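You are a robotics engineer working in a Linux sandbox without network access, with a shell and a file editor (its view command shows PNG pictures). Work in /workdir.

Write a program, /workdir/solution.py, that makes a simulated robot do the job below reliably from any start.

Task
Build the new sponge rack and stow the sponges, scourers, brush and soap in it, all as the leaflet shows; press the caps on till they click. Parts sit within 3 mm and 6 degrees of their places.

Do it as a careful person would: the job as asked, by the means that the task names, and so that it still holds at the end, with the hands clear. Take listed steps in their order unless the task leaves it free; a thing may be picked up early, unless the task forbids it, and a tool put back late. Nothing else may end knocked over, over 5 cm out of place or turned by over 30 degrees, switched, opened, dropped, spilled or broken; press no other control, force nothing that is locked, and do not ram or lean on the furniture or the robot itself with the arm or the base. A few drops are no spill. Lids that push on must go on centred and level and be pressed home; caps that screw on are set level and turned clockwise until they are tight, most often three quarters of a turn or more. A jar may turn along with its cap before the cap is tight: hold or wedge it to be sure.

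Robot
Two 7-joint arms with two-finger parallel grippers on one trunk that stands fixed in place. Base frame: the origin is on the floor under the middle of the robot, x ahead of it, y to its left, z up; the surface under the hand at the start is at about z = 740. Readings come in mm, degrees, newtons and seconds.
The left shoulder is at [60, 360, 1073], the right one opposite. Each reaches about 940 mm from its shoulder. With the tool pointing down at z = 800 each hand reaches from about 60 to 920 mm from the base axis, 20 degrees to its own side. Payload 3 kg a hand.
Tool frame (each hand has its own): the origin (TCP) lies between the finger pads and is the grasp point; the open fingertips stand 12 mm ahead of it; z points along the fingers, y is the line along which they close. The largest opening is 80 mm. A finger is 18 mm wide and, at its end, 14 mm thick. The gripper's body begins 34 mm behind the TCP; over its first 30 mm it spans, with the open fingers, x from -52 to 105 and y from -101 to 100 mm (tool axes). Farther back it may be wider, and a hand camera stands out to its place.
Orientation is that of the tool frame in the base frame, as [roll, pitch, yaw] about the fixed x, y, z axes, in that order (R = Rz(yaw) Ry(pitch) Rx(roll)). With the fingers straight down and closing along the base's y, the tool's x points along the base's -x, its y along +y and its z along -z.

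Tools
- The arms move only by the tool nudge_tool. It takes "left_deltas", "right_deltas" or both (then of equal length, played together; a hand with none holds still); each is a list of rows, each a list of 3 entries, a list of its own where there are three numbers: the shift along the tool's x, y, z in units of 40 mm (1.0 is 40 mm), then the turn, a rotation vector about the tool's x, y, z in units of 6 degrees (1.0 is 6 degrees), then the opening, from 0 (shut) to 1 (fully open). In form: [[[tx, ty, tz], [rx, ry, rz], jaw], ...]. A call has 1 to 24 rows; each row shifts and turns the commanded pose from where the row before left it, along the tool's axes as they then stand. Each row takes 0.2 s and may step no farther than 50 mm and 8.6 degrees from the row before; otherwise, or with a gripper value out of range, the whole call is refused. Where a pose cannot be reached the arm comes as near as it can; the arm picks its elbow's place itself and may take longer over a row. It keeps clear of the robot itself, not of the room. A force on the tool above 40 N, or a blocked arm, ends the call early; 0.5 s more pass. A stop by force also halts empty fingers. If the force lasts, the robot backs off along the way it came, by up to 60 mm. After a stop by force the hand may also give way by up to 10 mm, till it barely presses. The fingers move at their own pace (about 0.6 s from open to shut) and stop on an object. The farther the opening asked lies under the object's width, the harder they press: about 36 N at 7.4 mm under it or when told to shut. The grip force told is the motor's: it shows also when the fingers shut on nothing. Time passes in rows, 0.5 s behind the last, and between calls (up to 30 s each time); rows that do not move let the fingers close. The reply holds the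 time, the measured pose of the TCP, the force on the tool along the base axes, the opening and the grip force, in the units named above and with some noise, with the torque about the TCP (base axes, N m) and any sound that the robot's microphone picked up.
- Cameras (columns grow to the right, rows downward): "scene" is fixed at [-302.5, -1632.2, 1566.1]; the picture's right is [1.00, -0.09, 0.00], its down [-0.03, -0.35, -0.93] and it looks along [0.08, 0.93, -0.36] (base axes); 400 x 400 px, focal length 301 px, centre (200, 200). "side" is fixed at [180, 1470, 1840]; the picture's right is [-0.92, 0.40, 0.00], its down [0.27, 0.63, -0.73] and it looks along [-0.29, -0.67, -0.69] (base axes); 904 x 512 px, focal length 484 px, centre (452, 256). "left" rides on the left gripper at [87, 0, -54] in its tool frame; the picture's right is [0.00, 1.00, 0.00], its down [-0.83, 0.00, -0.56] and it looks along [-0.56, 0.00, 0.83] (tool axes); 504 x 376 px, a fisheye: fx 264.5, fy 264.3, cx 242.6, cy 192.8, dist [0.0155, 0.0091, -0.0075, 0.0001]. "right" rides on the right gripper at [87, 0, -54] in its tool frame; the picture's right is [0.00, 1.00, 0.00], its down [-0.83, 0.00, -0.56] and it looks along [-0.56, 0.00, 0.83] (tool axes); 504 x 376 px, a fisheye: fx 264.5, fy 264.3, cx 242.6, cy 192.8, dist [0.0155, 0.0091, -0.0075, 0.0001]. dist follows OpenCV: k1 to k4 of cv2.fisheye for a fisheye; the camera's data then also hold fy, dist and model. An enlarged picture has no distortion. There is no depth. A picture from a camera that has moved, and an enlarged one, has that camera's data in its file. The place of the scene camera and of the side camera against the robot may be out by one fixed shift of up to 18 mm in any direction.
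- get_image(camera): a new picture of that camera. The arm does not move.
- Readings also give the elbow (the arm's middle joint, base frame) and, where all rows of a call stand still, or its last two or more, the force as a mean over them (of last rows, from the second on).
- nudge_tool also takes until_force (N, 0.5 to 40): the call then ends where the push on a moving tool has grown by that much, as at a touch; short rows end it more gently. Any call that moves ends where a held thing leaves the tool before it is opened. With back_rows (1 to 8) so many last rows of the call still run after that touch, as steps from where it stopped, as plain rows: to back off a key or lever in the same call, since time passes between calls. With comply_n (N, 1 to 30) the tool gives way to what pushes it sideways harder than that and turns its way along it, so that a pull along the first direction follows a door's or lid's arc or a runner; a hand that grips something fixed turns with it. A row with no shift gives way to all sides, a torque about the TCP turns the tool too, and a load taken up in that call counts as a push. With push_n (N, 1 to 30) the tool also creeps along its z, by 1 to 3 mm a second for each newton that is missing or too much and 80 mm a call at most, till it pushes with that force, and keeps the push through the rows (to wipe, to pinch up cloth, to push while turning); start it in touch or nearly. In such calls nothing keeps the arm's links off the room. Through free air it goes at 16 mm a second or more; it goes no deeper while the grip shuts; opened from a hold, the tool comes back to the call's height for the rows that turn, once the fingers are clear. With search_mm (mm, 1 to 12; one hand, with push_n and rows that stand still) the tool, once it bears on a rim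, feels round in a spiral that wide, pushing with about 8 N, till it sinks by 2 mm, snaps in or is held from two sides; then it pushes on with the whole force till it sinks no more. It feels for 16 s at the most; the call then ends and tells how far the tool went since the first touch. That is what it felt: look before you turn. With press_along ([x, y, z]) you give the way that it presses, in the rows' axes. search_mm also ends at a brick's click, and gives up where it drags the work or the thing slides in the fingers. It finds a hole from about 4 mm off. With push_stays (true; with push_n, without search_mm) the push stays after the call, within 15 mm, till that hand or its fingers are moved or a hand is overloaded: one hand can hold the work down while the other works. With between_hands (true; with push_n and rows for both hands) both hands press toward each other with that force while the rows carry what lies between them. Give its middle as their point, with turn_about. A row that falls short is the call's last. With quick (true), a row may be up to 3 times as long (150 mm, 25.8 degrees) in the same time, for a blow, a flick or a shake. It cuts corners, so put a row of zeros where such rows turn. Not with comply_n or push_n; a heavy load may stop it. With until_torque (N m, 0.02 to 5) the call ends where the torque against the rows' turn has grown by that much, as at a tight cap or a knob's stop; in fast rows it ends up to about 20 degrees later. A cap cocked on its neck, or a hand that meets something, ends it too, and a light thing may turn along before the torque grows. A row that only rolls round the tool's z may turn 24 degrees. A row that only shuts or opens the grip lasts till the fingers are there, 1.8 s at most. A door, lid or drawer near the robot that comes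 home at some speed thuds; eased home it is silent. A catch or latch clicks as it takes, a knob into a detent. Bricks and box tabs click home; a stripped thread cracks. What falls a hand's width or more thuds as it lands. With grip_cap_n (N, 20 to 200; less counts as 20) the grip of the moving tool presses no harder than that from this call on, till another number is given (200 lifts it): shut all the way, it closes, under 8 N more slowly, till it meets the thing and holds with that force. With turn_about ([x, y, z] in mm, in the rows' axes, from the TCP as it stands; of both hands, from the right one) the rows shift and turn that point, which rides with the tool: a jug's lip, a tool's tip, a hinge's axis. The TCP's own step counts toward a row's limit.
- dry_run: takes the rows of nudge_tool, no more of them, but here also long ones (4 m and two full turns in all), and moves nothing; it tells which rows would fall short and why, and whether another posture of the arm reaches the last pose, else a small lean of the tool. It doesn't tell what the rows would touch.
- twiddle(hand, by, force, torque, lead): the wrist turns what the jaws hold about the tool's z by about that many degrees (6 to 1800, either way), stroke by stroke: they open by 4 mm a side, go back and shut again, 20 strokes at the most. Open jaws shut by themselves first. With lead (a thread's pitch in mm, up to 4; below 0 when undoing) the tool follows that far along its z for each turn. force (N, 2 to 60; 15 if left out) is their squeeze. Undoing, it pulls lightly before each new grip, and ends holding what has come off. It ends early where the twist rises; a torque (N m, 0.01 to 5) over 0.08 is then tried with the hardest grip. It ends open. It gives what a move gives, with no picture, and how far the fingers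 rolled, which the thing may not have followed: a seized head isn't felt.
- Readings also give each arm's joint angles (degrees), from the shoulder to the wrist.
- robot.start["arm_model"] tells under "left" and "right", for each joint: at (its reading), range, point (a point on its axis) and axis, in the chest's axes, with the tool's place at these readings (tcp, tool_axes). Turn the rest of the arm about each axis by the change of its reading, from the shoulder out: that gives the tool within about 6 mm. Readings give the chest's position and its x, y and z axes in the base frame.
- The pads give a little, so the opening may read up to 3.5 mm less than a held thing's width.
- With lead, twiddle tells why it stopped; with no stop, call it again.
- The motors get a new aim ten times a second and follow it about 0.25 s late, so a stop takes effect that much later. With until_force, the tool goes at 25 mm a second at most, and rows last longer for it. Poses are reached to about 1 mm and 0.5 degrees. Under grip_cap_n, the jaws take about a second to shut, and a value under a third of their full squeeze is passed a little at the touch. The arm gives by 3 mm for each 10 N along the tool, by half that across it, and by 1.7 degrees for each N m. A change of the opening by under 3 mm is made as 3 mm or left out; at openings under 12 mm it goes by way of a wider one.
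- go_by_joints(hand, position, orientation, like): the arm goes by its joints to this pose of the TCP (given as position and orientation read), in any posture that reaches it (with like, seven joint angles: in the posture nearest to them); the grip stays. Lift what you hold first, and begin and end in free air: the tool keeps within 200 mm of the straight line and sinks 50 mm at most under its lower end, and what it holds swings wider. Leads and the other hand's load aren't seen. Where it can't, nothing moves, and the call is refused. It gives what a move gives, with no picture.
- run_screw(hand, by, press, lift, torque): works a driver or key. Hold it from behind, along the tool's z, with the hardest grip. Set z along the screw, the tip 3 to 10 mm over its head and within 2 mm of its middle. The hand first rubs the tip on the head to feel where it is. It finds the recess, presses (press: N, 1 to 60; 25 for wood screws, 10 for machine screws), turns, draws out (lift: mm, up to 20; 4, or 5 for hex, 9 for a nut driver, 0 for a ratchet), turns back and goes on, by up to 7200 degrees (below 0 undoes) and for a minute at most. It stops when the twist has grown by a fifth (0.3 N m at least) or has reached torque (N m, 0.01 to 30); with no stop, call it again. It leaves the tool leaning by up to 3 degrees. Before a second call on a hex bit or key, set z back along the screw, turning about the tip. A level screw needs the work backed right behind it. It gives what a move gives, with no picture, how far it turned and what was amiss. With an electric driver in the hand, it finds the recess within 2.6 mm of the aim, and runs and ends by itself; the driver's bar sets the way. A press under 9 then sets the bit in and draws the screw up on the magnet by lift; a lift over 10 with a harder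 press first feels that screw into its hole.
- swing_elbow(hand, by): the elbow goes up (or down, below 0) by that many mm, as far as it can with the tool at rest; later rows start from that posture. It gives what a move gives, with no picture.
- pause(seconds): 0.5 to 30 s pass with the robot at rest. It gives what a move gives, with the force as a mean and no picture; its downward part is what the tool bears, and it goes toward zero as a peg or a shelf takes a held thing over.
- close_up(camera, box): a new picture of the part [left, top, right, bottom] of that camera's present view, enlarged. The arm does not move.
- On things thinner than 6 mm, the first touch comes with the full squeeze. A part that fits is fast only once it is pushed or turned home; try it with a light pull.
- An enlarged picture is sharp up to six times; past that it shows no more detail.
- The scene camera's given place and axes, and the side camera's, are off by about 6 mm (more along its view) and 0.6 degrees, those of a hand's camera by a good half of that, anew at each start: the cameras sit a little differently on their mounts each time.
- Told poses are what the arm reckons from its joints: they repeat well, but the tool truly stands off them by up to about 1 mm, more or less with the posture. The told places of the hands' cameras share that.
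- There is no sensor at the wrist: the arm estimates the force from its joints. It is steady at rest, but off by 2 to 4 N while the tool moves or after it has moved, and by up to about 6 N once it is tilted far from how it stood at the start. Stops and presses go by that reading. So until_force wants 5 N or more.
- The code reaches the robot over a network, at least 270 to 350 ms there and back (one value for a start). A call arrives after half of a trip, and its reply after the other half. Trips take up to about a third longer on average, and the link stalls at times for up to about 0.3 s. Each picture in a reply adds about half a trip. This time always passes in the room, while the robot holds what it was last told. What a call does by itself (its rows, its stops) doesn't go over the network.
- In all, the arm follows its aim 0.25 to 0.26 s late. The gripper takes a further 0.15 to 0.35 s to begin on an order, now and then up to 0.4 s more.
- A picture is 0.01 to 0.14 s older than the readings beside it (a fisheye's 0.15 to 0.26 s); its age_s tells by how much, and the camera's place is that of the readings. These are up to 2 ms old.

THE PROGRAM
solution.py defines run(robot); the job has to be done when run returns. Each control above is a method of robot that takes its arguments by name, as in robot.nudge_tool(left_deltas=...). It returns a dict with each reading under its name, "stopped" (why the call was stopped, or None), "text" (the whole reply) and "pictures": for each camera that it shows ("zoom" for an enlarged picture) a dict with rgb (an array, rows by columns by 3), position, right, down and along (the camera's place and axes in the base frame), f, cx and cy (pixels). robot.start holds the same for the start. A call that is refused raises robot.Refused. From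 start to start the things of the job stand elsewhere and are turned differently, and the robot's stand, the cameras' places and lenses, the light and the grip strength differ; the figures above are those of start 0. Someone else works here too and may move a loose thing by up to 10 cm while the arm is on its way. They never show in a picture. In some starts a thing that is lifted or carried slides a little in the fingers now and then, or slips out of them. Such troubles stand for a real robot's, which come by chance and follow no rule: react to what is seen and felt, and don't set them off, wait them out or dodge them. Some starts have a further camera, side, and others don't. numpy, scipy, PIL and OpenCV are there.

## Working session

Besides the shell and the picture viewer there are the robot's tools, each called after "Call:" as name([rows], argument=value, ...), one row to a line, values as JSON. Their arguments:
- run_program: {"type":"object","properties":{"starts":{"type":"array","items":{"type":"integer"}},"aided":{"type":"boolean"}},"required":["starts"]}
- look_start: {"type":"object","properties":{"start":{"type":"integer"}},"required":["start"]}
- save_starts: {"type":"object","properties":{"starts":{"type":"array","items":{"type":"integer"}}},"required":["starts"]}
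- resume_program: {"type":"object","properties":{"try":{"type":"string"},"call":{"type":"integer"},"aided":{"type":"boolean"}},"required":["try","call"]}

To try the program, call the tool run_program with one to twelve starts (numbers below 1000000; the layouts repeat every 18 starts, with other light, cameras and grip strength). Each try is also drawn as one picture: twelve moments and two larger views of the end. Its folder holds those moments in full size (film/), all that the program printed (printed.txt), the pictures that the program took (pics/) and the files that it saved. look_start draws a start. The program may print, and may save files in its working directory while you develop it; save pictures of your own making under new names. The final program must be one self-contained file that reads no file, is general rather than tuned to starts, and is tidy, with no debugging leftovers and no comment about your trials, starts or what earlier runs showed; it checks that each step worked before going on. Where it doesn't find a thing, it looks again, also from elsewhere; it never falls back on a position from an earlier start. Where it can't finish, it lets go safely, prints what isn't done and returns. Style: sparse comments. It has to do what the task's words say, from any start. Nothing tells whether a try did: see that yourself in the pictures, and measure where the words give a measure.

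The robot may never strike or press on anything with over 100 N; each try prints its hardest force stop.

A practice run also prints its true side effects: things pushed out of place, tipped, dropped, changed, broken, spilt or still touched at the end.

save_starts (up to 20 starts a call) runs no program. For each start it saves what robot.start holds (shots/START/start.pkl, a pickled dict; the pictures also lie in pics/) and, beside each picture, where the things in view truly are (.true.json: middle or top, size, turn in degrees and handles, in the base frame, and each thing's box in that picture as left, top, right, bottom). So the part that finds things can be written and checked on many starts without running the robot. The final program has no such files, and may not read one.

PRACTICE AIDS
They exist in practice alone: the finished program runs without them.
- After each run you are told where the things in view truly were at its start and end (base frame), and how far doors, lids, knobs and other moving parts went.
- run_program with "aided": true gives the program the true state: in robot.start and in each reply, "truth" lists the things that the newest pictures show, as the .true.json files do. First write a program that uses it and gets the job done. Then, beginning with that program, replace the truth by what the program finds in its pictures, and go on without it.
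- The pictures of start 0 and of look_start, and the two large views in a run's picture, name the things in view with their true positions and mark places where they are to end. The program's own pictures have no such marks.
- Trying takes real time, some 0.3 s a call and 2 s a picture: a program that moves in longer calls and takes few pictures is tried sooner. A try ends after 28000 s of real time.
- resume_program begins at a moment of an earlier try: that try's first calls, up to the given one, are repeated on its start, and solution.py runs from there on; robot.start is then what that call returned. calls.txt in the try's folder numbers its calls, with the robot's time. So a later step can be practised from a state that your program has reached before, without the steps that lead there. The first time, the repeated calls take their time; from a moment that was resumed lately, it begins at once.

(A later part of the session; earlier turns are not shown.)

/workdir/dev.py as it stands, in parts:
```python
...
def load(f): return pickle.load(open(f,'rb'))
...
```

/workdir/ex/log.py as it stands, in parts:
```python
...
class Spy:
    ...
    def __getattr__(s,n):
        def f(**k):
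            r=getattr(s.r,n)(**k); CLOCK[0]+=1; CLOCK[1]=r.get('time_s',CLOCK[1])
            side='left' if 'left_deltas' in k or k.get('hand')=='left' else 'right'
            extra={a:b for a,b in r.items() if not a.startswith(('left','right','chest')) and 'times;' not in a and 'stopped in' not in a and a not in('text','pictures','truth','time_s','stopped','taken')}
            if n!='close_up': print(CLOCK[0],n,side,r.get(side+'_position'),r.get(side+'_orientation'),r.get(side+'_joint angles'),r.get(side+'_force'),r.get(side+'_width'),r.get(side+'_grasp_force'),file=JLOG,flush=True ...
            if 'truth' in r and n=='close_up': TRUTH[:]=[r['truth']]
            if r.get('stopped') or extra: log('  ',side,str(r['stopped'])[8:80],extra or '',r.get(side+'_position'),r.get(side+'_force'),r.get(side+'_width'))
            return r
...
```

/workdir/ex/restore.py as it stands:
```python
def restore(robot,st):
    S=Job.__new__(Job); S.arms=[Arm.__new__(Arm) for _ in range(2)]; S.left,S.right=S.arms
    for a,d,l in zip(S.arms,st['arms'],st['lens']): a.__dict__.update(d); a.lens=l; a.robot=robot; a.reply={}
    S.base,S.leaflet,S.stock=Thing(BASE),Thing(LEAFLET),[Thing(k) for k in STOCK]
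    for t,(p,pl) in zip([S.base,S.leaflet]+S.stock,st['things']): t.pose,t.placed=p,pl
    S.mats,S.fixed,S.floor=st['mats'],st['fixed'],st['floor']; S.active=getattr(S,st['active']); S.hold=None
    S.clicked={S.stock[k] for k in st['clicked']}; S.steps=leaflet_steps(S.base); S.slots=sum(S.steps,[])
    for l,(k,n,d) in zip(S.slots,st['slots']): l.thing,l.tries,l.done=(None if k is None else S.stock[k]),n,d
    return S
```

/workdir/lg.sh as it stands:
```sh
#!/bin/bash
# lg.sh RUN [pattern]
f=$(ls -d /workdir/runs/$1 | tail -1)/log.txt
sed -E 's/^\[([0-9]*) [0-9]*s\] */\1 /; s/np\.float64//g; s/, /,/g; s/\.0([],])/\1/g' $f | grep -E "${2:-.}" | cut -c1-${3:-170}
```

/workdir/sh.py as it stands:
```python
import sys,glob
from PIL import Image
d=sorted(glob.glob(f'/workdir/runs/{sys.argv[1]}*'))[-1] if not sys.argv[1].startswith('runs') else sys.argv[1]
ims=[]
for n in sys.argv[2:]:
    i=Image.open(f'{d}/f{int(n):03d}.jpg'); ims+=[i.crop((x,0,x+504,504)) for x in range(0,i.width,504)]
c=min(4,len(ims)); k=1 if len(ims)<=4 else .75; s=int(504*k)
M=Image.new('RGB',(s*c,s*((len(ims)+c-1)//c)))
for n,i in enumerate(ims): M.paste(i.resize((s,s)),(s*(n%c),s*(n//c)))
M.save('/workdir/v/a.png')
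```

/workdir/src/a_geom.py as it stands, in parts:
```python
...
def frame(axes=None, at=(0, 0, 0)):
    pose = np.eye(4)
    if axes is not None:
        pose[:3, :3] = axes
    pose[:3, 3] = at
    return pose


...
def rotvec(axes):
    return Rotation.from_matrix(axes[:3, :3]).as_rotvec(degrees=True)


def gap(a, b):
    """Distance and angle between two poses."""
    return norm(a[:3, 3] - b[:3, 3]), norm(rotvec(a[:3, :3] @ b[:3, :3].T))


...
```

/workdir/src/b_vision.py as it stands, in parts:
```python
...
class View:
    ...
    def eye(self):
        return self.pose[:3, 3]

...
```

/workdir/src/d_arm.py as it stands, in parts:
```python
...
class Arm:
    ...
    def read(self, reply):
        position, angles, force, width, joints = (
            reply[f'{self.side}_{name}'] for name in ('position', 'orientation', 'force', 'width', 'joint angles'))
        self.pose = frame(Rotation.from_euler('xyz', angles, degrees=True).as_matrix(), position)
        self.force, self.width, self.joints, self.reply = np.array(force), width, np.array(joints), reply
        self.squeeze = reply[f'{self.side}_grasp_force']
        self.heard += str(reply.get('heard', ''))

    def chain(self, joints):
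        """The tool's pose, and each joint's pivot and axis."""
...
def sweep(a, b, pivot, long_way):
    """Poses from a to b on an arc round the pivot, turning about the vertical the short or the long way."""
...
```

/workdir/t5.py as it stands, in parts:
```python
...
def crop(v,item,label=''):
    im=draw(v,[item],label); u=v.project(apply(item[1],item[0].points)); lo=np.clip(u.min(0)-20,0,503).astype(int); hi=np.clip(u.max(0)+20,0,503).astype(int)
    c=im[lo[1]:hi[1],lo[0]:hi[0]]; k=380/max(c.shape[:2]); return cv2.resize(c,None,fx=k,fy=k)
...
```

```bash
cd /workdir && for s in 0 2 3 4; do ls -l --time-style=full-iso runs/017_start$s/{f000.jpg,log.txt,calls.txt,film.png} runs/017_start$s/pics | awk '{print $7,$9}' | sed -n '1,4p;7p;$p' | tr '\n' ' '; echo; done; ls runs/017_start2/film; du -sh runs; df -h . | tail -1; for s in 0 4; do ./lg.sh 017_start$s . 150 | grep -B8 FAILED | head -9; tail -3 runs/017_start$s/joints.txt; done; ./lg.sh 017_start2 'TROUB|MISS|SEARCH|PRESSED|rearrange |END|overl|40 N|heard' 170
```

```text
00:00:00.000000000 runs/017_start0/calls.txt 06:43:36.432622246 runs/017_start0/f000.jpg 00:00:00.000000000 runs/017_start0/film.png 06:44:51.800164292 runs/017_start0/log.txt   00:00:00.000000000 159_zoom.png 
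00:00:00.000000000 runs/017_start2/calls.txt 06:43:44.764161087 runs/017_start2/f000.jpg 00:00:00.000000000 runs/017_start2/film.png 07:10:47.405313662 runs/017_start2/log.txt   00:00:00.000000000 997_zoom.png 
00:00:00.000000000 runs/017_start3/calls.txt 06:43:53.177674119 runs/017_start3/f000.jpg 00:00:00.000000000 runs/017_start3/film.png 07:12:07.848717191 runs/017_start3/log.txt   00:00:00.000000000 991_zoom.png 
00:00:00.000000000 runs/017_start4/calls.txt 06:43:59.152542272 runs/017_start4/f000.jpg 00:00:00.000000000 runs/017_start4/film.png 06:45:54.732167300 runs/017_start4/log.txt   00:00:00.000000000 176_zoom.png 
00_0s.png
01_49s.png
02_113s.png
03_174s.png
04_292s.png
05_465s.png
06_714s.png
07_933s.png
08_1151s.png
09_1349s.png
10_1662s.png
11_2008s.png
1.7G	runs
/dev/vda        252G  3.3G   78G   4% /
131 cand brush [[326.4,-255.3,747.8,3.7,6.7],[618,760.6,747,-1,3.8]] 2s
131 rearrange right [-36,65,84,110,-66,92,-169]
132 rearranged right [-39,90,105,118,-88,113,-209]
132 rearrange right [-39,90,105,118,-88,113,-209]
133 rearranged right [-39,90,105,118,-88,113,-209]
133 rearrange right [-39,90,105,118,-88,113,-209]
134 rearranged right [-39,90,105,118,-88,113,-209]
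134 TROUBLE in take_stock no clear way for the right arm
134 FAILED Traceback (most recent call last):
132 nudge_tool right [535.0, -100.8, 973.4] [180.0, 10.4, 106.4] [-39.4, 90.5, 105.1, 117.8, -88.3, 112.7, -208.9] [0.3, -1.1, -2.0] 79.8 0.1
133 nudge_tool right [534.7, -100.8, 973.4] [-179.9, 10.5, 106.4] [-39.3, 90.4, 105.0, 117.7, -88.3, 112.7, -208.8] [0.3, -0.8, -2.0] 79.8 0.0
134 nudge_tool right [534.7, -100.8, 973.4] [-179.9, 10.5, 106.4] [-39.3, 90.4, 105.0, 117.7, -88.3, 112.7, -208.8] [0.3, -0.9, -2.1] 79.8 0.0
146 cand cap [[318.7,-91.3,747.1,0.7,12.1]] 3s
146 rearrange right [71,-43,-70,156,-47,70,-168]
148 rearranged right [91,-99,-65,152,-76,117,-209]
148 rearrange right [91,-99,-65,152,-76,117,-209]
149 rearranged right [91,-99,-65,152,-76,117,-209]
149 rearrange right [91,-99,-65,152,-76,117,-209]
150 rearranged right [91,-99,-65,152,-76,117,-209]
150 TROUBLE in take_stock no clear way for the right arm
150 FAILED Traceback (most recent call last):
148 nudge_tool right [405.1, -346.8, 995.1] [-179.9, 8.9, 91.2] [90.9, -98.6, -64.8, 152.1, -75.9, 117.2, -208.7] [0.1, 0.5, -2.2] 79.6 0.1
149 nudge_tool right [405.1, -346.7, 995.1] [-179.9, 8.9, 91.2] [90.9, -98.7, -64.8, 152.1, -75.9, 117.2, -208.7] [-0.1, 0.4, -1.9] 79.6 0.0
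150 nudge_tool right [405.1, -346.7, 995.1] [-179.9, 8.9, 91.2] [90.9, -98.7, -64.8, 152.1, -75.9, 117.2, -208.7] [-0.1, 0.6, -2.0] 79.6 0.1
121 rearrange right [-67,-23,93,146,24,26,37]
133 rearrange right [-48,30,72,135,-42,29,-6]
166 rearrange left [-20,-44,62,156,46,58,35]
171 rearrange left [77,-8,-44,136,-5,64,-173]
297 rearrange left [-73,-58,70,143,42,67,58]
353 rearrange left [-41,20,58,127,-25,44,-57]
462 rearrange left [60,-16,-48,152,-18,41,-93]
493 rearrange left [-25,-10,65,146,15,24,-1]
592 left in row 12 (left hand): the force on the tool changed by as much as was a {'heard': 'snap'} [583.1,277.8,931.5] [-0.5,-0.5,0.6] 0.0
595 PRESSED True
634 left in row 12 (left hand): the force on the tool changed by as much as was a {'heard': 'snap'} [571.8,9.3,931.7] [-0.4,-0.4,0.1] 0.0
637 PRESSED True
673 MISS scourer [2.6,0.6,-0.2] 0.0
703 MISS scourer [2.7,-1.1,-0.1] 0.0
703 rearrange right [-15,48,70,91,-31,74,-92]
769 MISS scourer [2,0.9,0.3] 0.0
769 rearrange right [-2,50,62,79,-28,77,-92]
801 MISS scourer [-0.5,3.3,-2] 0.0
832 rearrange right [4,53,61,70,-32,89,-121]
876 rearrange right [-39,36,56,109,-27,42,-32]
917 MISS scourer [-1.6,2.7,1.6] 0.0
963 END cpu 161
```

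```bash
cd /workdir && grep right runs/017_start0/joints.txt | tail -32 | sed -E 's/\.[0-9]//g; s/, /,/g; s/nudge_tool right //' | cut -d' ' -f1-4; python -c "
from PIL import Image
i=Image.open('runs/017_start2/film/11_2008s.png'); print(i.size)
w=i.size[0]/400
i.crop((int(260*w),int(40*w),int(400*w),int(130*w))).resize((840,540),Image.LANCZOS).save('v/a.png')"
```

```text
1 [340,-600,1099] [-179,0,140] [-21,-34,-16,146,-10,67,8]
8 [577,-399,1138] [180,-12,179] [-1,0,-3,106,-0,85,-3]
9 [577,-399,1138] [179,-12,179] [-1,0,-3,106,-0,85,-3]
11 [577,-399,1138] [179,-12,179] [-1,0,-3,106,-0,85,-3]
13 [530,-330,1125] [179,-23,179] [2,0,0,107,1,96,2]
19 [530,-150,1125] [179,-23,179] [11,6,9,99,7,96,20]
25 [530,29,1125] [179,-23,179] [22,24,15,76,8,98,38]
31 [544,-10,1109] [-179,0,180] [23,7,13,103,-2,69,37]
37 [544,-229,1109] [-179,0,180] [11,-9,3,123,0,65,14]
43 [339,-600,1099] [180,0,139] [-16,-36,-21,146,-13,67,11]
81 [614,-192,1046] [180,-0,146] [10,6,6,113,-0,59,51]
82 [510,175,1014] [180,0,150] [37,30,16,84,-9,66,84]
84 [535,84,1015] [179,0,-119] [18,22,28,98,-11,61,-9]
86 [561,247,900] [-179,14,-29] [30,68,39,43,-22,77,-95]
88 [574,37,900] [-179,14,-0] [-2,47,48,90,-25,69,-128]
90 [495,-492,1039] [179,4,-153] [-51,-18,32,140,16,52,-56]
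91 [340,-600,1100] [179,0,139] [-70,-37,25,145,16,69,-14]
117 [535,-218,922] [-180,14,149] [-75,-23,98,143,25,26,32]
119 [536,-218,1101] [-179,0,149] [-53,-24,63,124,23,68,28]
120 go_by_joints right [534,-217,1100]
121 [536,-226,921] [180,15,-120] [17,2,-2,144,25,25,-66]
123 [446,-226,918] [-179,15,-120] [19,-10,0,160,27,21,-65]
125 [444,-218,918] [-179,15,149] [-21,-14,47,159,-5,21,59]
127 [534,-98,915] [-179,15,150] [-22,17,53,131,-45,39,94]
129 [539,-97,915] [-180,15,-54] [-49,57,80,122,-50,59,-67]
130 [542,-96,915] [179,15,59] [-35,65,84,110,-65,91,-169]
132 [535,-100,973] [180,10,106] [-39,90,105,117,-88,112,-208]
133 [534,-100,973] [-179,10,106] [-39,90,105,117,-88,112,-208]
134 [534,-100,973] [-179,10,106] [-39,90,105,117,-88,112,-208]
(640, 400)
```

View /workdir/v/a.png

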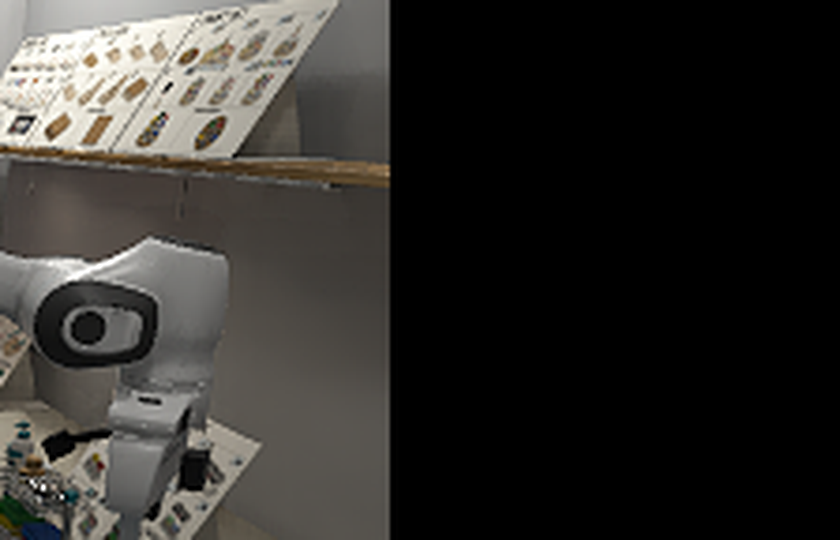

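```bash
cd /workdir && cat > t10.py <<'E'
exec(open('dev.py').read()); exec(open('ex/restore.py').read())
import re
S=restore(None,load(sorted(glob.glob('runs/017_start2/state*'))[0]))
data=[]
for run in '017_start2','017_start3':
  S=restore(None,load(sorted(glob.glob(f'runs/{run}/state*'))[0])); last={}
  for l in open(f'runs/{run}/joints.txt'):
    n,k,side=l.split()[:3]; L=[np.array(eval(x)) for x in re.findall(r'\[[^\]]*\]',l)]
    P=frame(Rotation.from_euler('xyz',L[1],degrees=True).as_matrix(),L[0])
    if side in last and k=='nudge_tool':
        Q,j=last[side]; a=getattr(S,side)
        if gap(P,Q)[1]>40 and abs(L[2][6]-j[6])<170: data.append((a,Q,j,P,L[2]))
    last[side]=P,L[2]
def run(a,Q,j,P,W,e,damp):
    for g in sweep(Q,P,a.shoulder,False):
        for k in range(3):
            pose,piv,ax=a.chain(j)
            err=np.append((g[:3,3]-pose[:3,3])/1000,np.radians(rotvec(g[:3,:3]@pose[:3,:3].T)))
            J=np.vstack([np.cross(ax,pose[:3,3]-piv).T/1000,ax.T])
            ps=(J*W).T@np.linalg.inv((J*W)@J.T+damp*np.eye(6))
            ease=(a.zero-j)*[1,1,1,1,1,1,0]*e*(k==0)
            j=j+np.degrees(ps@err)+ease-ps@J@ease
    return j
print(len(data))
for name,W,e in [('plain',np.ones(7),0),('ease.2',np.ones(7),.2),('ease.02',np.ones(7),.02),('w7=3',np.array([1,1,1,1,1,1,3.]),0),('w7=.5',np.array([1,1,1,1,1,1,.5]),0)]:
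    E=np.array([abs(run(a,Q,j,P,W,e,1e-6)-k).max() for a,Q,j,P,k in data]); print(name,np.percentile(E,[25,50,75,90]).round(1))
E
python t10.py
```

```text
318
plain [0.4 0.8 1.5 2.7]
ease.2 [ 5.6 12.4 21.9 30.6]
ease.02 [1.3 3.  5.7 8.6]
w7=3 [ 2.4  5.4  9.8 13.4]
w7=.5 [ 4.2  8.5 13.5 18.5]
```

```bash
cd /workdir && ./lg.sh 017_start2 'row|stop|left |right ' 250 | grep -vE 'by as much as was|plan|rearr|cal |held thing'; ./lg.sh 017_start2 . 140 | sed -n '/^637/,$p' | grep -vE "refine brush basket|rearr|cand"| head -120
```

```text
851 right in row 1 (right hand): the force on the tool passed its limit at 58 N (t {'stops so far': '1,the hardest at 58 N'} [318.8,-266.3,793] [0.5,0.3,2.2] 25.0
852 right  {'stops so far': '1,the hardest at 58 N'} [318.5,-266.2,793] [0,0.9,2.8] 25.0
853 right  {'stops so far': '1,the hardest at 58 N'} [317.8,-266.4,837.5] [0.1,0.9,-2.4] 25.0
855 right  {'stops so far': '1,the hardest at 58 N'} [572.5,142.3,996.9] [0.5,1.3,-0.1] 25.0
856 right  {'stops so far': '1,the hardest at 58 N'} [577.2,172.4,955.4] [0.3,2.1,0] 25.0
858 right  {'stops so far': '1,the hardest at 58 N'} [577.4,171.6,951] [0.3,2,-0.5] 25.0
859 right  {'stops so far': '1,the hardest at 58 N'} [577.3,171.8,927.3] [0.2,2.4,-0.2] 25.0
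860 right  {'stops so far': '1,the hardest at 58 N'} [577.1,171.7,921.7] [0.7,0.9,0.1] 25.0
861 right  {'stops so far': '1,the hardest at 58 N'} [577,171.9,921.6] [0.8,1.8,-0.3] 30.8
862 right  {'stops so far': '1,the hardest at 58 N'} [577.3,171.8,941.7] [0.7,1.8,-2.1] 30.8
863 right  {'stops so far': '1,the hardest at 58 N'} [577.6,172.7,986.9] [0.5,1.9,-0.6] 30.8
864 right  {'stops so far': '1,the hardest at 58 N'} [577.9,172.2,987.1] [-0.1,2.5,-0.2] 79.6
865 right  {'stops so far': '1,the hardest at 58 N'} [578.4,172.2,1018.3] [0.5,0.4,0.2] 79.6
867 right  {'stops so far': '1,the hardest at 58 N'} [578.7,176.3,1037.6] [0.4,1.6,0] 79.6
869 right  {'stops so far': '1,the hardest at 58 N'} [516.2,40.7,1103.7] [2.2,3.4,0.4] 79.6
871 right  {'stops so far': '1,the hardest at 58 N'} [521.1,175.6,1142.5] [0.9,0.7,-0.4] 79.6
873 right  {'stops so far': '1,the hardest at 58 N'} [697.8,-197.6,950.8] [1.6,0.9,-0.7] 79.6
875 right  {'stops so far': '1,the hardest at 58 N'} [701.2,-209,951.5] [1.2,2,0.4] 79.6
877 right  {'stops so far': '1,the hardest at 58 N'} [566,-239.9,1099.7] [-1,1.6,0.5] 79.6
878 right  {'stops so far': '1,the hardest at 58 N'} [566.5,-240.6,1100.1] [0.2,0.4,1] 79.6
879 right  {'stops so far': '1,the hardest at 58 N'} [704.5,-200.6,874.7] [0.4,1.2,-0.2] 79.6
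880 right  {'stops so far': '1,the hardest at 58 N'} [704.4,-201,874.7] [0.6,0.9,-0.5] 40.6
882 right  {'stops so far': '1,the hardest at 58 N'} [704.4,-201,874.8] [0.3,1,0] 40.6
883 right  {'stops so far': '1,the hardest at 58 N'} [703.8,-201.1,826.3] [-0.3,0.9,1.1] 40.6
885 right  {'stops so far': '1,the hardest at 58 N'} [703.8,-201.2,826.5] [0.2,0.5,1.3] 21.1
886 right  {'stops so far': '1,the hardest at 58 N'} [704,-201.3,871.2] [2.2,0.6,-3.6] 21.1
888 right  {'stops so far': '1,the hardest at 58 N'} [577.4,230.4,1013.2] [0,0.4,-2] 21.1
889 right  {'stops so far': '1,the hardest at 58 N'} [577.6,231.2,994.2] [0,0.8,-0.9] 21.1
891 right  {'stops so far': '1,the hardest at 58 N'} [577.7,230.9,988.7] [1.1,0.3,-0.6] 21.1
892 right  {'stops so far': '1,the hardest at 58 N'} [577.9,230.8,964.4] [0.4,2.2,-1.8] 21.1
893 right  {'stops so far': '1,the hardest at 58 N'} [578,230.7,958.5] [0.3,1.4,-0.6] 21.1
894 right  {'stops so far': '1,the hardest at 58 N'} [578,230.8,958.8] [0.3,1.4,0.5] 27.3
895 right  {'stops so far': '1,the hardest at 58 N'} [577.9,230.9,978.8] [0.7,0.9,-1.9] 27.3
896 right  {'stops so far': '1,the hardest at 58 N'} [578,230,1022.7] [-0.1,0.6,-0.4] 27.3
897 right  {'stops so far': '1,the hardest at 58 N'} [579.1,231.7,1024.6] [0,0.2,-2.3] 27.3
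898 right  {'stops so far': '1,the hardest at 58 N'} [579,231.8,1024.7] [0.7,-0.3,-1] 80.0
899 right  {'stops so far': '1,the hardest at 58 N'} [570.2,231.6,1085.5] [1.1,0.3,-0.5] 80.0
901 right  {'stops so far': '1,the hardest at 58 N'} [578.8,223.5,1085.2] [0.1,1.9,0.3] 80.0
903 right  {'stops so far': '1,the hardest at 58 N'} [575,268.7,1078.7] [2.2,0.9,-0.2] 80.0
905 right  {'stops so far': '1,the hardest at 58 N'} [569.2,279,1007.5] [1.5,0.1,-0.7] 80.0
907 right  {'stops so far': '1,the hardest at 58 N'} [583.9,9.2,1008.4] [1,2,-0.5] 80.0
908 right  {'stops so far': '1,the hardest at 58 N'} [584.2,10.4,1006.2] [0,1.3,0.9] 80.0
910 right  {'stops so far': '1,the hardest at 58 N'} [570.6,0.5,1019.2] [1.2,1.4,-0.7] 80.0
911 right  {'stops so far': '1,the hardest at 58 N'} [563,-4.3,1025.8] [0.2,-0.6,-1.1] 80.0
913 right  {'stops so far': '1,the hardest at 58 N'} [566.5,48,1016.3] [1,-0.6,-0.5] 80.0
915 right  {'stops so far': '1,the hardest at 58 N'} [575,50.7,1016.8] [1.1,0.8,-0.8] 80.0
916 right  {'stops so far': '1,the hardest at 58 N'} [582.5,51.8,1017.1] [0.6,-0.6,-1.2] 80.0
918 right  {'stops so far': '1,the hardest at 58 N'} [522.3,176.1,1143.3] [0.5,-0.7,-1.6] 80.0
920 right  {'stops so far': '1,the hardest at 58 N'} [517.6,41.4,1103.7] [0.8,1.3,0.1] 80.0
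922 right  {'stops so far': '1,the hardest at 58 N'} [577.4,69.9,1016.4] [1.3,1.3,-0.2] 80.0
924 right  {'stops so far': '1,the hardest at 58 N'} [562.5,66.2,1016.4] [0.1,0.8,0] 80.0
925 right  {'stops so far': '1,the hardest at 58 N'} [560.4,65.7,1016.5] [0.1,1.1,0.2] 80.0
927 right  {'stops so far': '1,the hardest at 58 N'} [570.5,60.1,940.4] [1,1.5,-0.2] 80.0
928 right  {'stops so far': '1,the hardest at 58 N'} [570.6,60.1,940.5] [1.1,1.4,-0.3] 51.9
930 right  {'stops so far': '1,the hardest at 58 N'} [571.8,59.8,940.2] [0,1.2,-0.4] 51.9
931 right  {'stops so far': '1,the hardest at 58 N'} [571.2,59.5,893.8] [0.3,1,0.7] 51.9
933 right  {'stops so far': '1,the hardest at 58 N'} [571.2,59.6,894.3] [0.1,1.1,0.8] 34.7
934 right  {'stops so far': '1,the hardest at 58 N'} [571.1,59.2,939] [1.2,0.5,-1.3] 34.7
936 right  {'stops so far': '1,the hardest at 58 N'} [570.5,55.7,929.9] [0.3,1,0] 34.7
938 right  {'stops so far': '1,the hardest at 58 N'} [570.6,55.9,924.9] [0.8,0.9,1.8] 34.7
939 right  {'stops so far': '1,the hardest at 58 N'} [570.3,55.4,900.1] [1.5,1.2,0.3] 34.7
940 right  {'stops so far': '1,the hardest at 58 N'} [571.4,55.7,894.2] [1.3,0.3,0.2] 34.7
941 right  {'stops so far': '1,the hardest at 58 N'} [571.4,55.8,894.3] [1.2,0.3,0.7] 49.5
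942 right  {'stops so far': '1,the hardest at 58 N'} [572.3,55.7,915] [0.3,0.2,0.1] 49.5
943 right  {'stops so far': '1,the hardest at 58 N'} [571.7,55.4,959.5] [1,2.1,-0.1] 49.5
944 right  {'stops so far': '1,the hardest at 58 N'} [571.7,55.5,959.7] [1.1,1.7,0.7] 79.6
945 right  {'stops so far': '1,the hardest at 58 N'} [575.1,64.4,993.4] [0.7,0.9,-0.2] 79.6
947 right  {'stops so far': '1,the hardest at 58 N'} [561.2,62.8,1012.8] [0.5,1.3,-0.3] 79.6
949 right  {'stops so far': '1,the hardest at 58 N'} [564.7,122.5,1014.1] [1.4,1,-0.5] 79.6
951 right  {'stops so far': '1,the hardest at 58 N'} [580.9,126.3,1014.6] [0.9,1.4,0.1] 79.6
953 right  {'stops so far': '1,the hardest at 58 N'} [576.6,174.4,1016.1] [0.6,-0.7,-1.1] 79.6
955 right  {'stops so far': '1,the hardest at 58 N'} [572.8,174.2,1036.4] [0.6,0.2,-1] 79.6
957 right  {'stops so far': '1,the hardest at 58 N'} [582,222.8,1082.9] [0.2,2.4,0.5] 79.6
959 right  {'stops so far': '1,the hardest at 58 N'} [570.2,226.2,1083.6] [1.6,1,-0.5] 79.6
961 right  {'stops so far': '1,the hardest at 58 N'} [663.8,-178.3,1087.7] [0.8,2.6,-0.8] 79.6
962 right  {'stops so far': '1,the hardest at 58 N'} [383,-586.6,1097.7] [2.2,0.6,0.9] 79.6
963 right  {'stops so far': '1,the hardest at 58 N'} [339.2,-599.7,1098.5] [1,1.1,0.1] 79.6
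637 PRESSED True
637 == advance scourer 0
637 plan scourer right  slant 0->0 yaw 60->73 grip [-0,-0,26] open 64 goal [572.4,56.6,872,12.8,0] 1.5s
650 refine scourer [624.2,-232.5,750.5,0,0] 0.84 [-0.9,2.6,4] f124
650 plan scourer right  slant 0->0 yaw 60->73 grip [-0,-0,26] open 64 goal [571.9,56.5,872,12.6,0] 1.4s
654 refine scourer [623.5,-235.5,751.3,0,0] 0.97 [-0.7,-3,0.8] f125
654 refine scourer [624.4,-233.8,749.8,0,0] 0.84 [0.9,1.7,-1.5] f126
657 fit scourer 0.77 [0.4,-0.6,0] [0,0,0] f127
659 picked width 34.7 15.5
660 TRUE wire scourer in tool [-1.7,-0.2,7.7] est [1.1,0.1,7.1] {'size': [44,44,34],'yaw': 131,'tilt': 0,'foot_top_z': [795,829]}
660 grip scourer [0.84] best 0.84 [-0.1,-0.1,0.2] [0,0,-0] f128
662 TRUE wire scourer in tool [-1.5,-0.2,7.5] est [0.9,-0.1,6.1] {'size': [44,44,34],'yaw': 143,'tilt': 0,'foot_top_z': [907,941]}
662 grip scourer [0.88] best 0.88 [0.2,0.1,1.1] [-0,-0,0] f129
665 release [ 1.5 -0.5  4.3] width 34.7 thing [572.8,57.1,873.6,12.5,0.1]
669 == advance scourer 1
673 refine scourer [574.5,57,871.8,12.5,0] 0.79 [1.7,-0.1,-1.8] f130
673 MISS scourer [2.6,0.6,-0.2] 0.0
673 plan scourer right  slant 0->0 yaw 88->88 grip [-0,-0,26] open 52 goal [571.9,56.5,872,12.6,0] 1.2s
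681 refine scourer [574.4,57.9,870.1,12.5,0] 0.78 [-0.1,0.9,-1.7] f132
681 plan scourer right  slant 0->0 yaw 73->73 grip [-0,-0,26] open 52 goal [571.7,56.4,872,12.6,0] 1.3s
684 refine scourer [574.9,57.5,871.5,12.5,0] 0.76 [0.5,-0.4,1.3] f133
684 refine scourer [574,58.1,870.6,12.5,0] 0.80 [-0.9,0.6,-0.9] f134
687 fit scourer 0.55 [-0.4,-0.4,-0] [-0,-0,0] f135
689 picked width 34.7 14.3
690 TRUE wire scourer in tool [0.5,-0,6.4] est [0.7,0,5.5] {'size': [44,44,34],'yaw': 149,'tilt': 0,'foot_top_z': [917,951]}
690 grip scourer [0.8] best 0.80 [0,0.1,1.8] [0,0,0] f136
692 TRUE wire scourer in tool [1,0,6.4] est [0.8,-0,5.4] {'size': [44,44,34],'yaw': 149,'tilt': 0,'foot_top_z': [905,939]}
692 grip scourer [0.73] best 0.73 [0,-0.1,0.1] [-0,-0,-0] f137
695 release [0.6 1.1 2. ] width 34.7 thing [572.4,56.8,873,12.7,0.2]
699 == advance scourer 2
703 refine scourer [574.4,55.3,871.9,12.7,0] 0.80 [2,-1.4,-1.2] f138
703 MISS scourer [2.7,-1.1,-0.1] 0.0
703 plan scourer right  slant 0->0 yaw 88->88 grip [-0,-0,26] open 52 goal [571.7,56.4,872,12.6,0] 1.2s
714 refine scourer [571.7,59.1,873.2,12.7,0] 0.86 [-2.7,3.8,1.3] f140
714 plan scourer right  slant 0->0 yaw 88->88 grip [-0,-0,26] open 52 goal [571.8,56.6,872,12.6,0] 1.2s
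718 refine scourer [570.7,56.6,873,12.7,0] 0.86 [-1,-2.5,-0.2] f141
718 refine scourer [571.4,58.5,871.9,12.7,0] 0.83 [0.7,1.9,-1.1] f142
721 fit scourer 0.55 [-1.3,-1,-0.1] [-0,-0,-0] f143
724 picked width 35.5 15.0
725 TRUE wire scourer in tool [1.4,-0.4,7.3] est [1.8,0,6.4] {'size': [44,44,34],'yaw': 150,'tilt': 0,'foot_top_z': [918,952]}
725 grip scourer [0.78] best 0.81 [-0,0.1,0.7] [-0,-0,0] f144
727 TRUE wire scourer in tool [1.6,0,7.5] est [1.9,0,6.6] {'size': [44,44,34],'yaw': 150,'tilt': 0,'foot_top_z': [906,940]}
727 grip scourer [0.8] best 0.80 [-0,-0.1,-0.2] [0,0,-0] f145
730 right in row 3 (right hand): the force on the tool changed by as much as was a  [571.4,59.3,895.9] [0.5,0.8,1.3] 35.5
730 release [0.5 0.8 1.3] width 35.5 thing [571.2,57.2,872.3,12.3,0.5]
734 == advance scourer 3
738 refine scourer [571.3,56.7,873.8,12.3,0] 0.77 [0.1,-0.6,1.5] f146
738 SITS scourer [-0.5,0.1,1.8] 0.0
738 == advance scourer 0
738 plan scourer right  slant 0->0 yaw 60->73 grip [-0,-0,26] open 64 goal [574.2,114.5,872,12.6,0] 1.7s
746 refine scourer [636,-85.3,748.9,0,0] 0.84 [-1.9,-1.4,1] f148
746 plan scourer right  slant 0->0 yaw 60->73 grip [-0,-0,26] open 64 goal [574.4,114.5,872,12.6,0] 1.8s
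750 refine scourer [634.3,-86.5,751.6,0,0] 0.94 [-1.7,-1.1,2.6] f149
750 refine scourer [634.6,-85.9,750.9,0,0] 0.88 [0.3,0.6,-0.7] f150
753 fit scourer 0.96 [-0.8,-0.4,0] [0,0,0] f151
755 picked width 35.1 15.9
756 TRUE wire scourer in tool [-3.2,-0.1,9.5] est [0.7,0,7.6] {'size': [44,44,34],'yaw': 89,'tilt': 0,'foot_top_z': [795,829]}
756 grip scourer [0.81] best 0.81 [-0.1,-0,0.2] [0,0,-0] f152
758 TRUE wire scourer in tool [-2.7,-0.5,9.3] est [0.8,-0,7.9] {'size': [44,44,34],'yaw': 101,'tilt': 0,'foot_top_z': [906,940]}
758 grip scourer [0.91] best 0.91 [-0,-0.2,-0.3] [-0,-0,0] f153
761 release [-0.1  1.8  2. ] width 35.1 thing [574.5,114.7,873.2,12.5,0.2]
765 == advance scourer 1
769 refine scourer [576.4,115.4,872.3,12.5,0] 0.84 [1.9,0.8,-0.9] f154
769 MISS scourer [2,0.9,0.3] 0.0
769 plan scourer right  slant 0->0 yaw 87->88 grip [-0,-0,26] open 52 goal [574.4,114.5,872,12.6,0] 1.3s
779 refine scourer [573.1,117.7,872.8,12.5,0] 0.83 [-3.2,2.2,0.5] f156
779 plan scourer right  slant 0->0 yaw 87->88 grip [-0,-0,26] open 52 goal [574.2,114.4,872,12.6,0] 1.3s
782 refine scourer [573.1,115.8,873.1,12.5,0] 0.83 [-0,-1.9,0.3] f157
782 refine scourer [573,116.2,873.4,12.5,0] 0.81 [-0.1,0.5,0.3] f158
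785 fit scourer 0.83 [1.1,-1.5,-0.1] [0,0,0] f159
787 picked width 35.1 12.9
788 TRUE wire scourer in tool [-1.9,0.4,9.4] est [1.6,-0,8.1] {'size': [44,44,34],'yaw': 102,'tilt': 0,'foot_top_z': [917,951]}
788 grip scourer [0.87] best 0.87 [0,0,0] [-0,-0,0] f160
790 TRUE wire scourer in tool [-1.7,0.3,9.2] est [1.7,-0.1,7.7] {'size': [44,44,34],'yaw': 102,'tilt': 0,'foot_top_z': [905,939]}
790 grip scourer [0.86] best 0.86 [0,-0.1,0.4] [-0,-0,0] f161
793 release [ 0.5 -0.3  2.7] width 35.1 thing [573.9,115.2,873.6,13,0.3]
797 == advance scourer 2
801 refine scourer [573.8,117.7,870,13,0] 0.82 [-0.1,2.5,-3.6] f162
801 MISS scourer [-0.5,3.3,-2] 0.0
801 plan scourer right  slant 0->0 yaw 73->73 grip [-0,-0,26] open 52 goal [574.2,114.4,872,12.6,0] 1.4s
809 refine scourer [573.1,117,871.7,13,0] 0.81 [-0.6,-0.7,1.6] f164
809 plan scourer right  slant 0->0 yaw 88->88 grip [-0,-0,26] open 52 goal [574.3,114.6,872,12.6,0] 1.3s
812 refine scourer [574,116.4,872.4,13,0] 0.85 [0.9,-0.7,0.7] f165
812 refine scourer [573.5,116.8,872,13,0] 0.84 [-0.5,0.5,-0.4] f166
815 fit scourer 0.89 [-0.4,0.2,0.1] [-0,-0,0] f167
817 picked width 34.7 14.6
818 TRUE wire scourer in tool [-1.6,0.5,7.3] est [0.5,-0.1,6.7] {'size': [44,44,34],'yaw': 103,'tilt': 0,'foot_top_z': [917,951]}
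818 grip scourer [0.86] best 0.86 [0,-0.3,-0.2] [-0,-0,0] f168
821 TRUE wire scourer in tool [-2.1,0.6,7.5] est [0.2,-0,6.5] {'size': [44,44,34],'yaw': 102,'tilt': 0,'foot_top_z': [906,941]}
821 grip scourer [0.88] best 0.88 [-0,0.3,0.2] [0,0,-0] f169
824 release [1.5 0.2 4.6] width 34.7 thing [574.7,115.3,872.7,12.4,0.1]
828 == advance scourer 3
832 refine scourer [575.7,116.5,872.3,12.4,0] 0.88 [1,1.3,-0.3] f170
832 SITS scourer [1.4,1.9,0.3] 0.0
832 == advance brush 0
832 plan brush right  slant 16->30 yaw -2->-32 grip [1,0,48] open 45 goal [576.7,172.6,872,-32.4,0] 0.6s
843 refine brush [330.4,-266.2,744.2,-9.1,15.4] 0.73 [0.1,0.2,0.2] f172
843 plan brush right  slant 16->30 yaw 15->-23 grip [1,1,48] open 45 goal [576.8,172.6,872,-47.4,0] 0.6s
847 refine brush [331.1,-265.8,747.3,-9.4,17.8] 0.91 [-0.4,0.4,2.8] f173
847 refine brush [332.1,-266.5,745.1,-9.7,17.7] 0.66 [1,-0.4,-2.3] f174
850 fit brush 0.68 [-0.1,0.4,0] [0,0,-0] f175
851 right in row 1 (right hand): the force on the tool passed its limit at 58 N (t {'stops so far': '1,the hardest at 58 N'} [318.8,-266.3,7
852 right  {'stops so far': '1,the hardest at 58 N'} [318.5,-266.2,793] [0,0.9,2.8] 25.0
853 right  {'stops so far': '1,the hardest at 58 N'} [317.8,-266.4,837.5] [0.1,0.9,-2.4] 25.0
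853 picked width 25.0 34.7
854 TRUE pot brush in tool [-10.4,-0.2,18.7] est [-10.4,0.3,19.2] {'size': [42,42,56],'yaw': 112,'tilt': 19,'foot_top_z': [782,853]}
854 grip brush [0.63] best 0.63 [0.6,0.1,-3.1] [0.2,-0.5,0.1] f176
855 right  {'stops so far': '1,the hardest at 58 N'} [572.5,142.3,996.9] [0.5,1.3,-0.1] 25.0
856 right  {'stops so far': '1,the hardest at 58 N'} [577.2,172.4,955.4] [0.3,2.1,0] 25.0
857 TRUE pot brush in tool [-10.4,0.5,18.7] est [-10.5,0.7,19.5] {'size': [42,42,56],'yaw': 75,'tilt': 1,'foot_top_z': [906,963]}
857 grip brush [0.83] best 0.83 [0.1,0.4,-0.2] [0.1,-0,-0] f177
858 right  {'stops so far': '1,the hardest at 58 N'} [577.4,171.6,951] [0.3,2,-0.5] 25.0
859 right  {'stops so far': '1,the hardest at 58 N'} [577.3,171.8,927.3] [0.2,2.4,-0.2] 25.0
860 right  {'stops so far': '1,the hardest at 58 N'} [577.1,171.7,921.7] [0.7,0.9,0.1] 25.0
860 release [0.7 0.9 0.1] width 25.0 thing [576.5,172.7,871.6,-47.3,0.1]
861 right  {'stops so far': '1,the hardest at 58 N'} [577,171.9,921.6] [0.8,1.8,-0.3] 30.8
862 right  {'stops so far': '1,the hardest at 58 N'} [577.3,171.8,941.7] [0.7,1.8,-2.1] 30.8
863 right  {'stops so far': '1,the hardest at 58 N'} [577.6,172.7,986.9] [0.5,1.9,-0.6] 30.8
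864 right  {'stops so far': '1,the hardest at 58 N'} [577.9,172.2,987.1] [-0.1,2.5,-0.2] 79.6
864 == advance brush 1
```

```bash
cd /workdir && sed -i "s/'times;' not in a and/'times;' not in a and 'so far' not in a and/" ex/log.py && ./lg.sh 017_start3 . 150 | sed -n '/== advance drip/,/== advance short/p' | grep -v TRUE | head -60;  ./lg.sh 017_start3 'TROUB|MISS|SEARCH|PRESSED|END|DETOUR' 150; python sh.py 017_start2 124 130 140 173 175 176
```

```text
191 == advance drip pan 0
191 plan drip pan left  slant 10->10 yaw -89->-92 grip [-1,-41,17] open 10 goal [573.4,261.9,747,87.9,0] 1.2s
195 refine base [573.5,262.3,738.9,-92,0] 0.52 [0.1,0.3,0.3] f17
199 refine drip pan [379.3,255.3,749.2,91.2,0] 0.88 [0.1,0.5,-0.4] f18
199 plan drip pan left  slant 10->10 yaw -89->88 grip [-23,41,17] open 22 goal [573.5,262.3,747,-92,0] 1.2s
202 refine drip pan [378.5,254.7,750.2,91.1,0] 0.82 [-0.9,-0.6,1] f19
202 refine drip pan [379.1,255.3,749.6,91.2,0] 0.85 [0.7,0.6,-0.6] f20
204 left in row 13 (left hand): the force on the tool changed by as much as was a  [340.1,231.1,767.7] [1.4,-2.6,2.4] 22.1
204 TROUBLE in pick the fingers met something above the drip pan
206 == advance drip pan 1
206 plan drip pan left  slant 10->10 yaw -269->88 grip [1,-41,17] open 10 goal [573.5,262.3,747,88,0] 1.3s
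210 refine base [573.4,262.3,738.9,-92,0] 0.50 [-0.1,0,-0] f21
214 refine drip pan [379.4,255.5,749.1,91.2,0] 0.88 [0.2,0.2,-0.5] f22
214 plan drip pan left  slant 10->10 yaw -89->88 grip [-23,41,17] open 22 goal [573.4,262.3,747,-92,0] 1.3s
217 refine drip pan [378.5,254.9,750.2,91.1,0] 0.80 [-0.9,-0.7,1.2] f23
217 refine drip pan [379.2,255.5,749.5,91.2,0] 0.84 [0.7,0.6,-0.7] f24
219 left in row 13 (left hand): the force on the tool changed by as much as was a  [338.5,233.4,768] [0.7,-0.1,1] 21.8
220 fit drip pan 0.86 [-0.5,-0.4,0.2] [0,-0,-0.2] f25
222 picked width 2.3 27.1
223 grip drip pan [0.74] best 0.74 [-0.2,-0.3,-0.3] [0,0,0.1] f26
226 grip drip pan [0.76] best 0.76 [0.1,-0.3,-0.4] [0.1,-0,0.3] f27
229 left in row 3 (left hand): the force on the tool changed by as much as was as  [615.3,282.5,769.2] [1.1,-1.7,-0.1] 2.3
229 release [ 1.1 -1.7 -0.1] width 2.3 thing [573.8,263.3,750.2,-91.9,0.5]
233 == advance drip pan 2
238 refine drip pan [573.3,265.1,749.8,-92.1,1.8] 0.87 [-0.5,1.6,-0.4] f28
238 SITS drip pan [-0.1,2.6,2.8] 1.8
238 == advance short post 0
204 TROUBLE in pick the fingers met something above the drip pan
399 MISS red sponge [2.3,-0.9,0.2] 0.0
399 TROUBLE in plan no hand can bring the red sponge to its place
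614 PRESSED True
654 PRESSED True
724 MISS scourer [-1.7,2.6,-0.3] 0.0
822 MISS soap [0.4,-2.1,-0.2] 0.2
872 MISS scourer [-2.6,2.2,0.9] 0.0
905 MISS scourer [2.3,2.2,0.5] 0.0
935 MISS scourer [3.1,-0.9,-0.2] 0.0
982 END cpu 168
```

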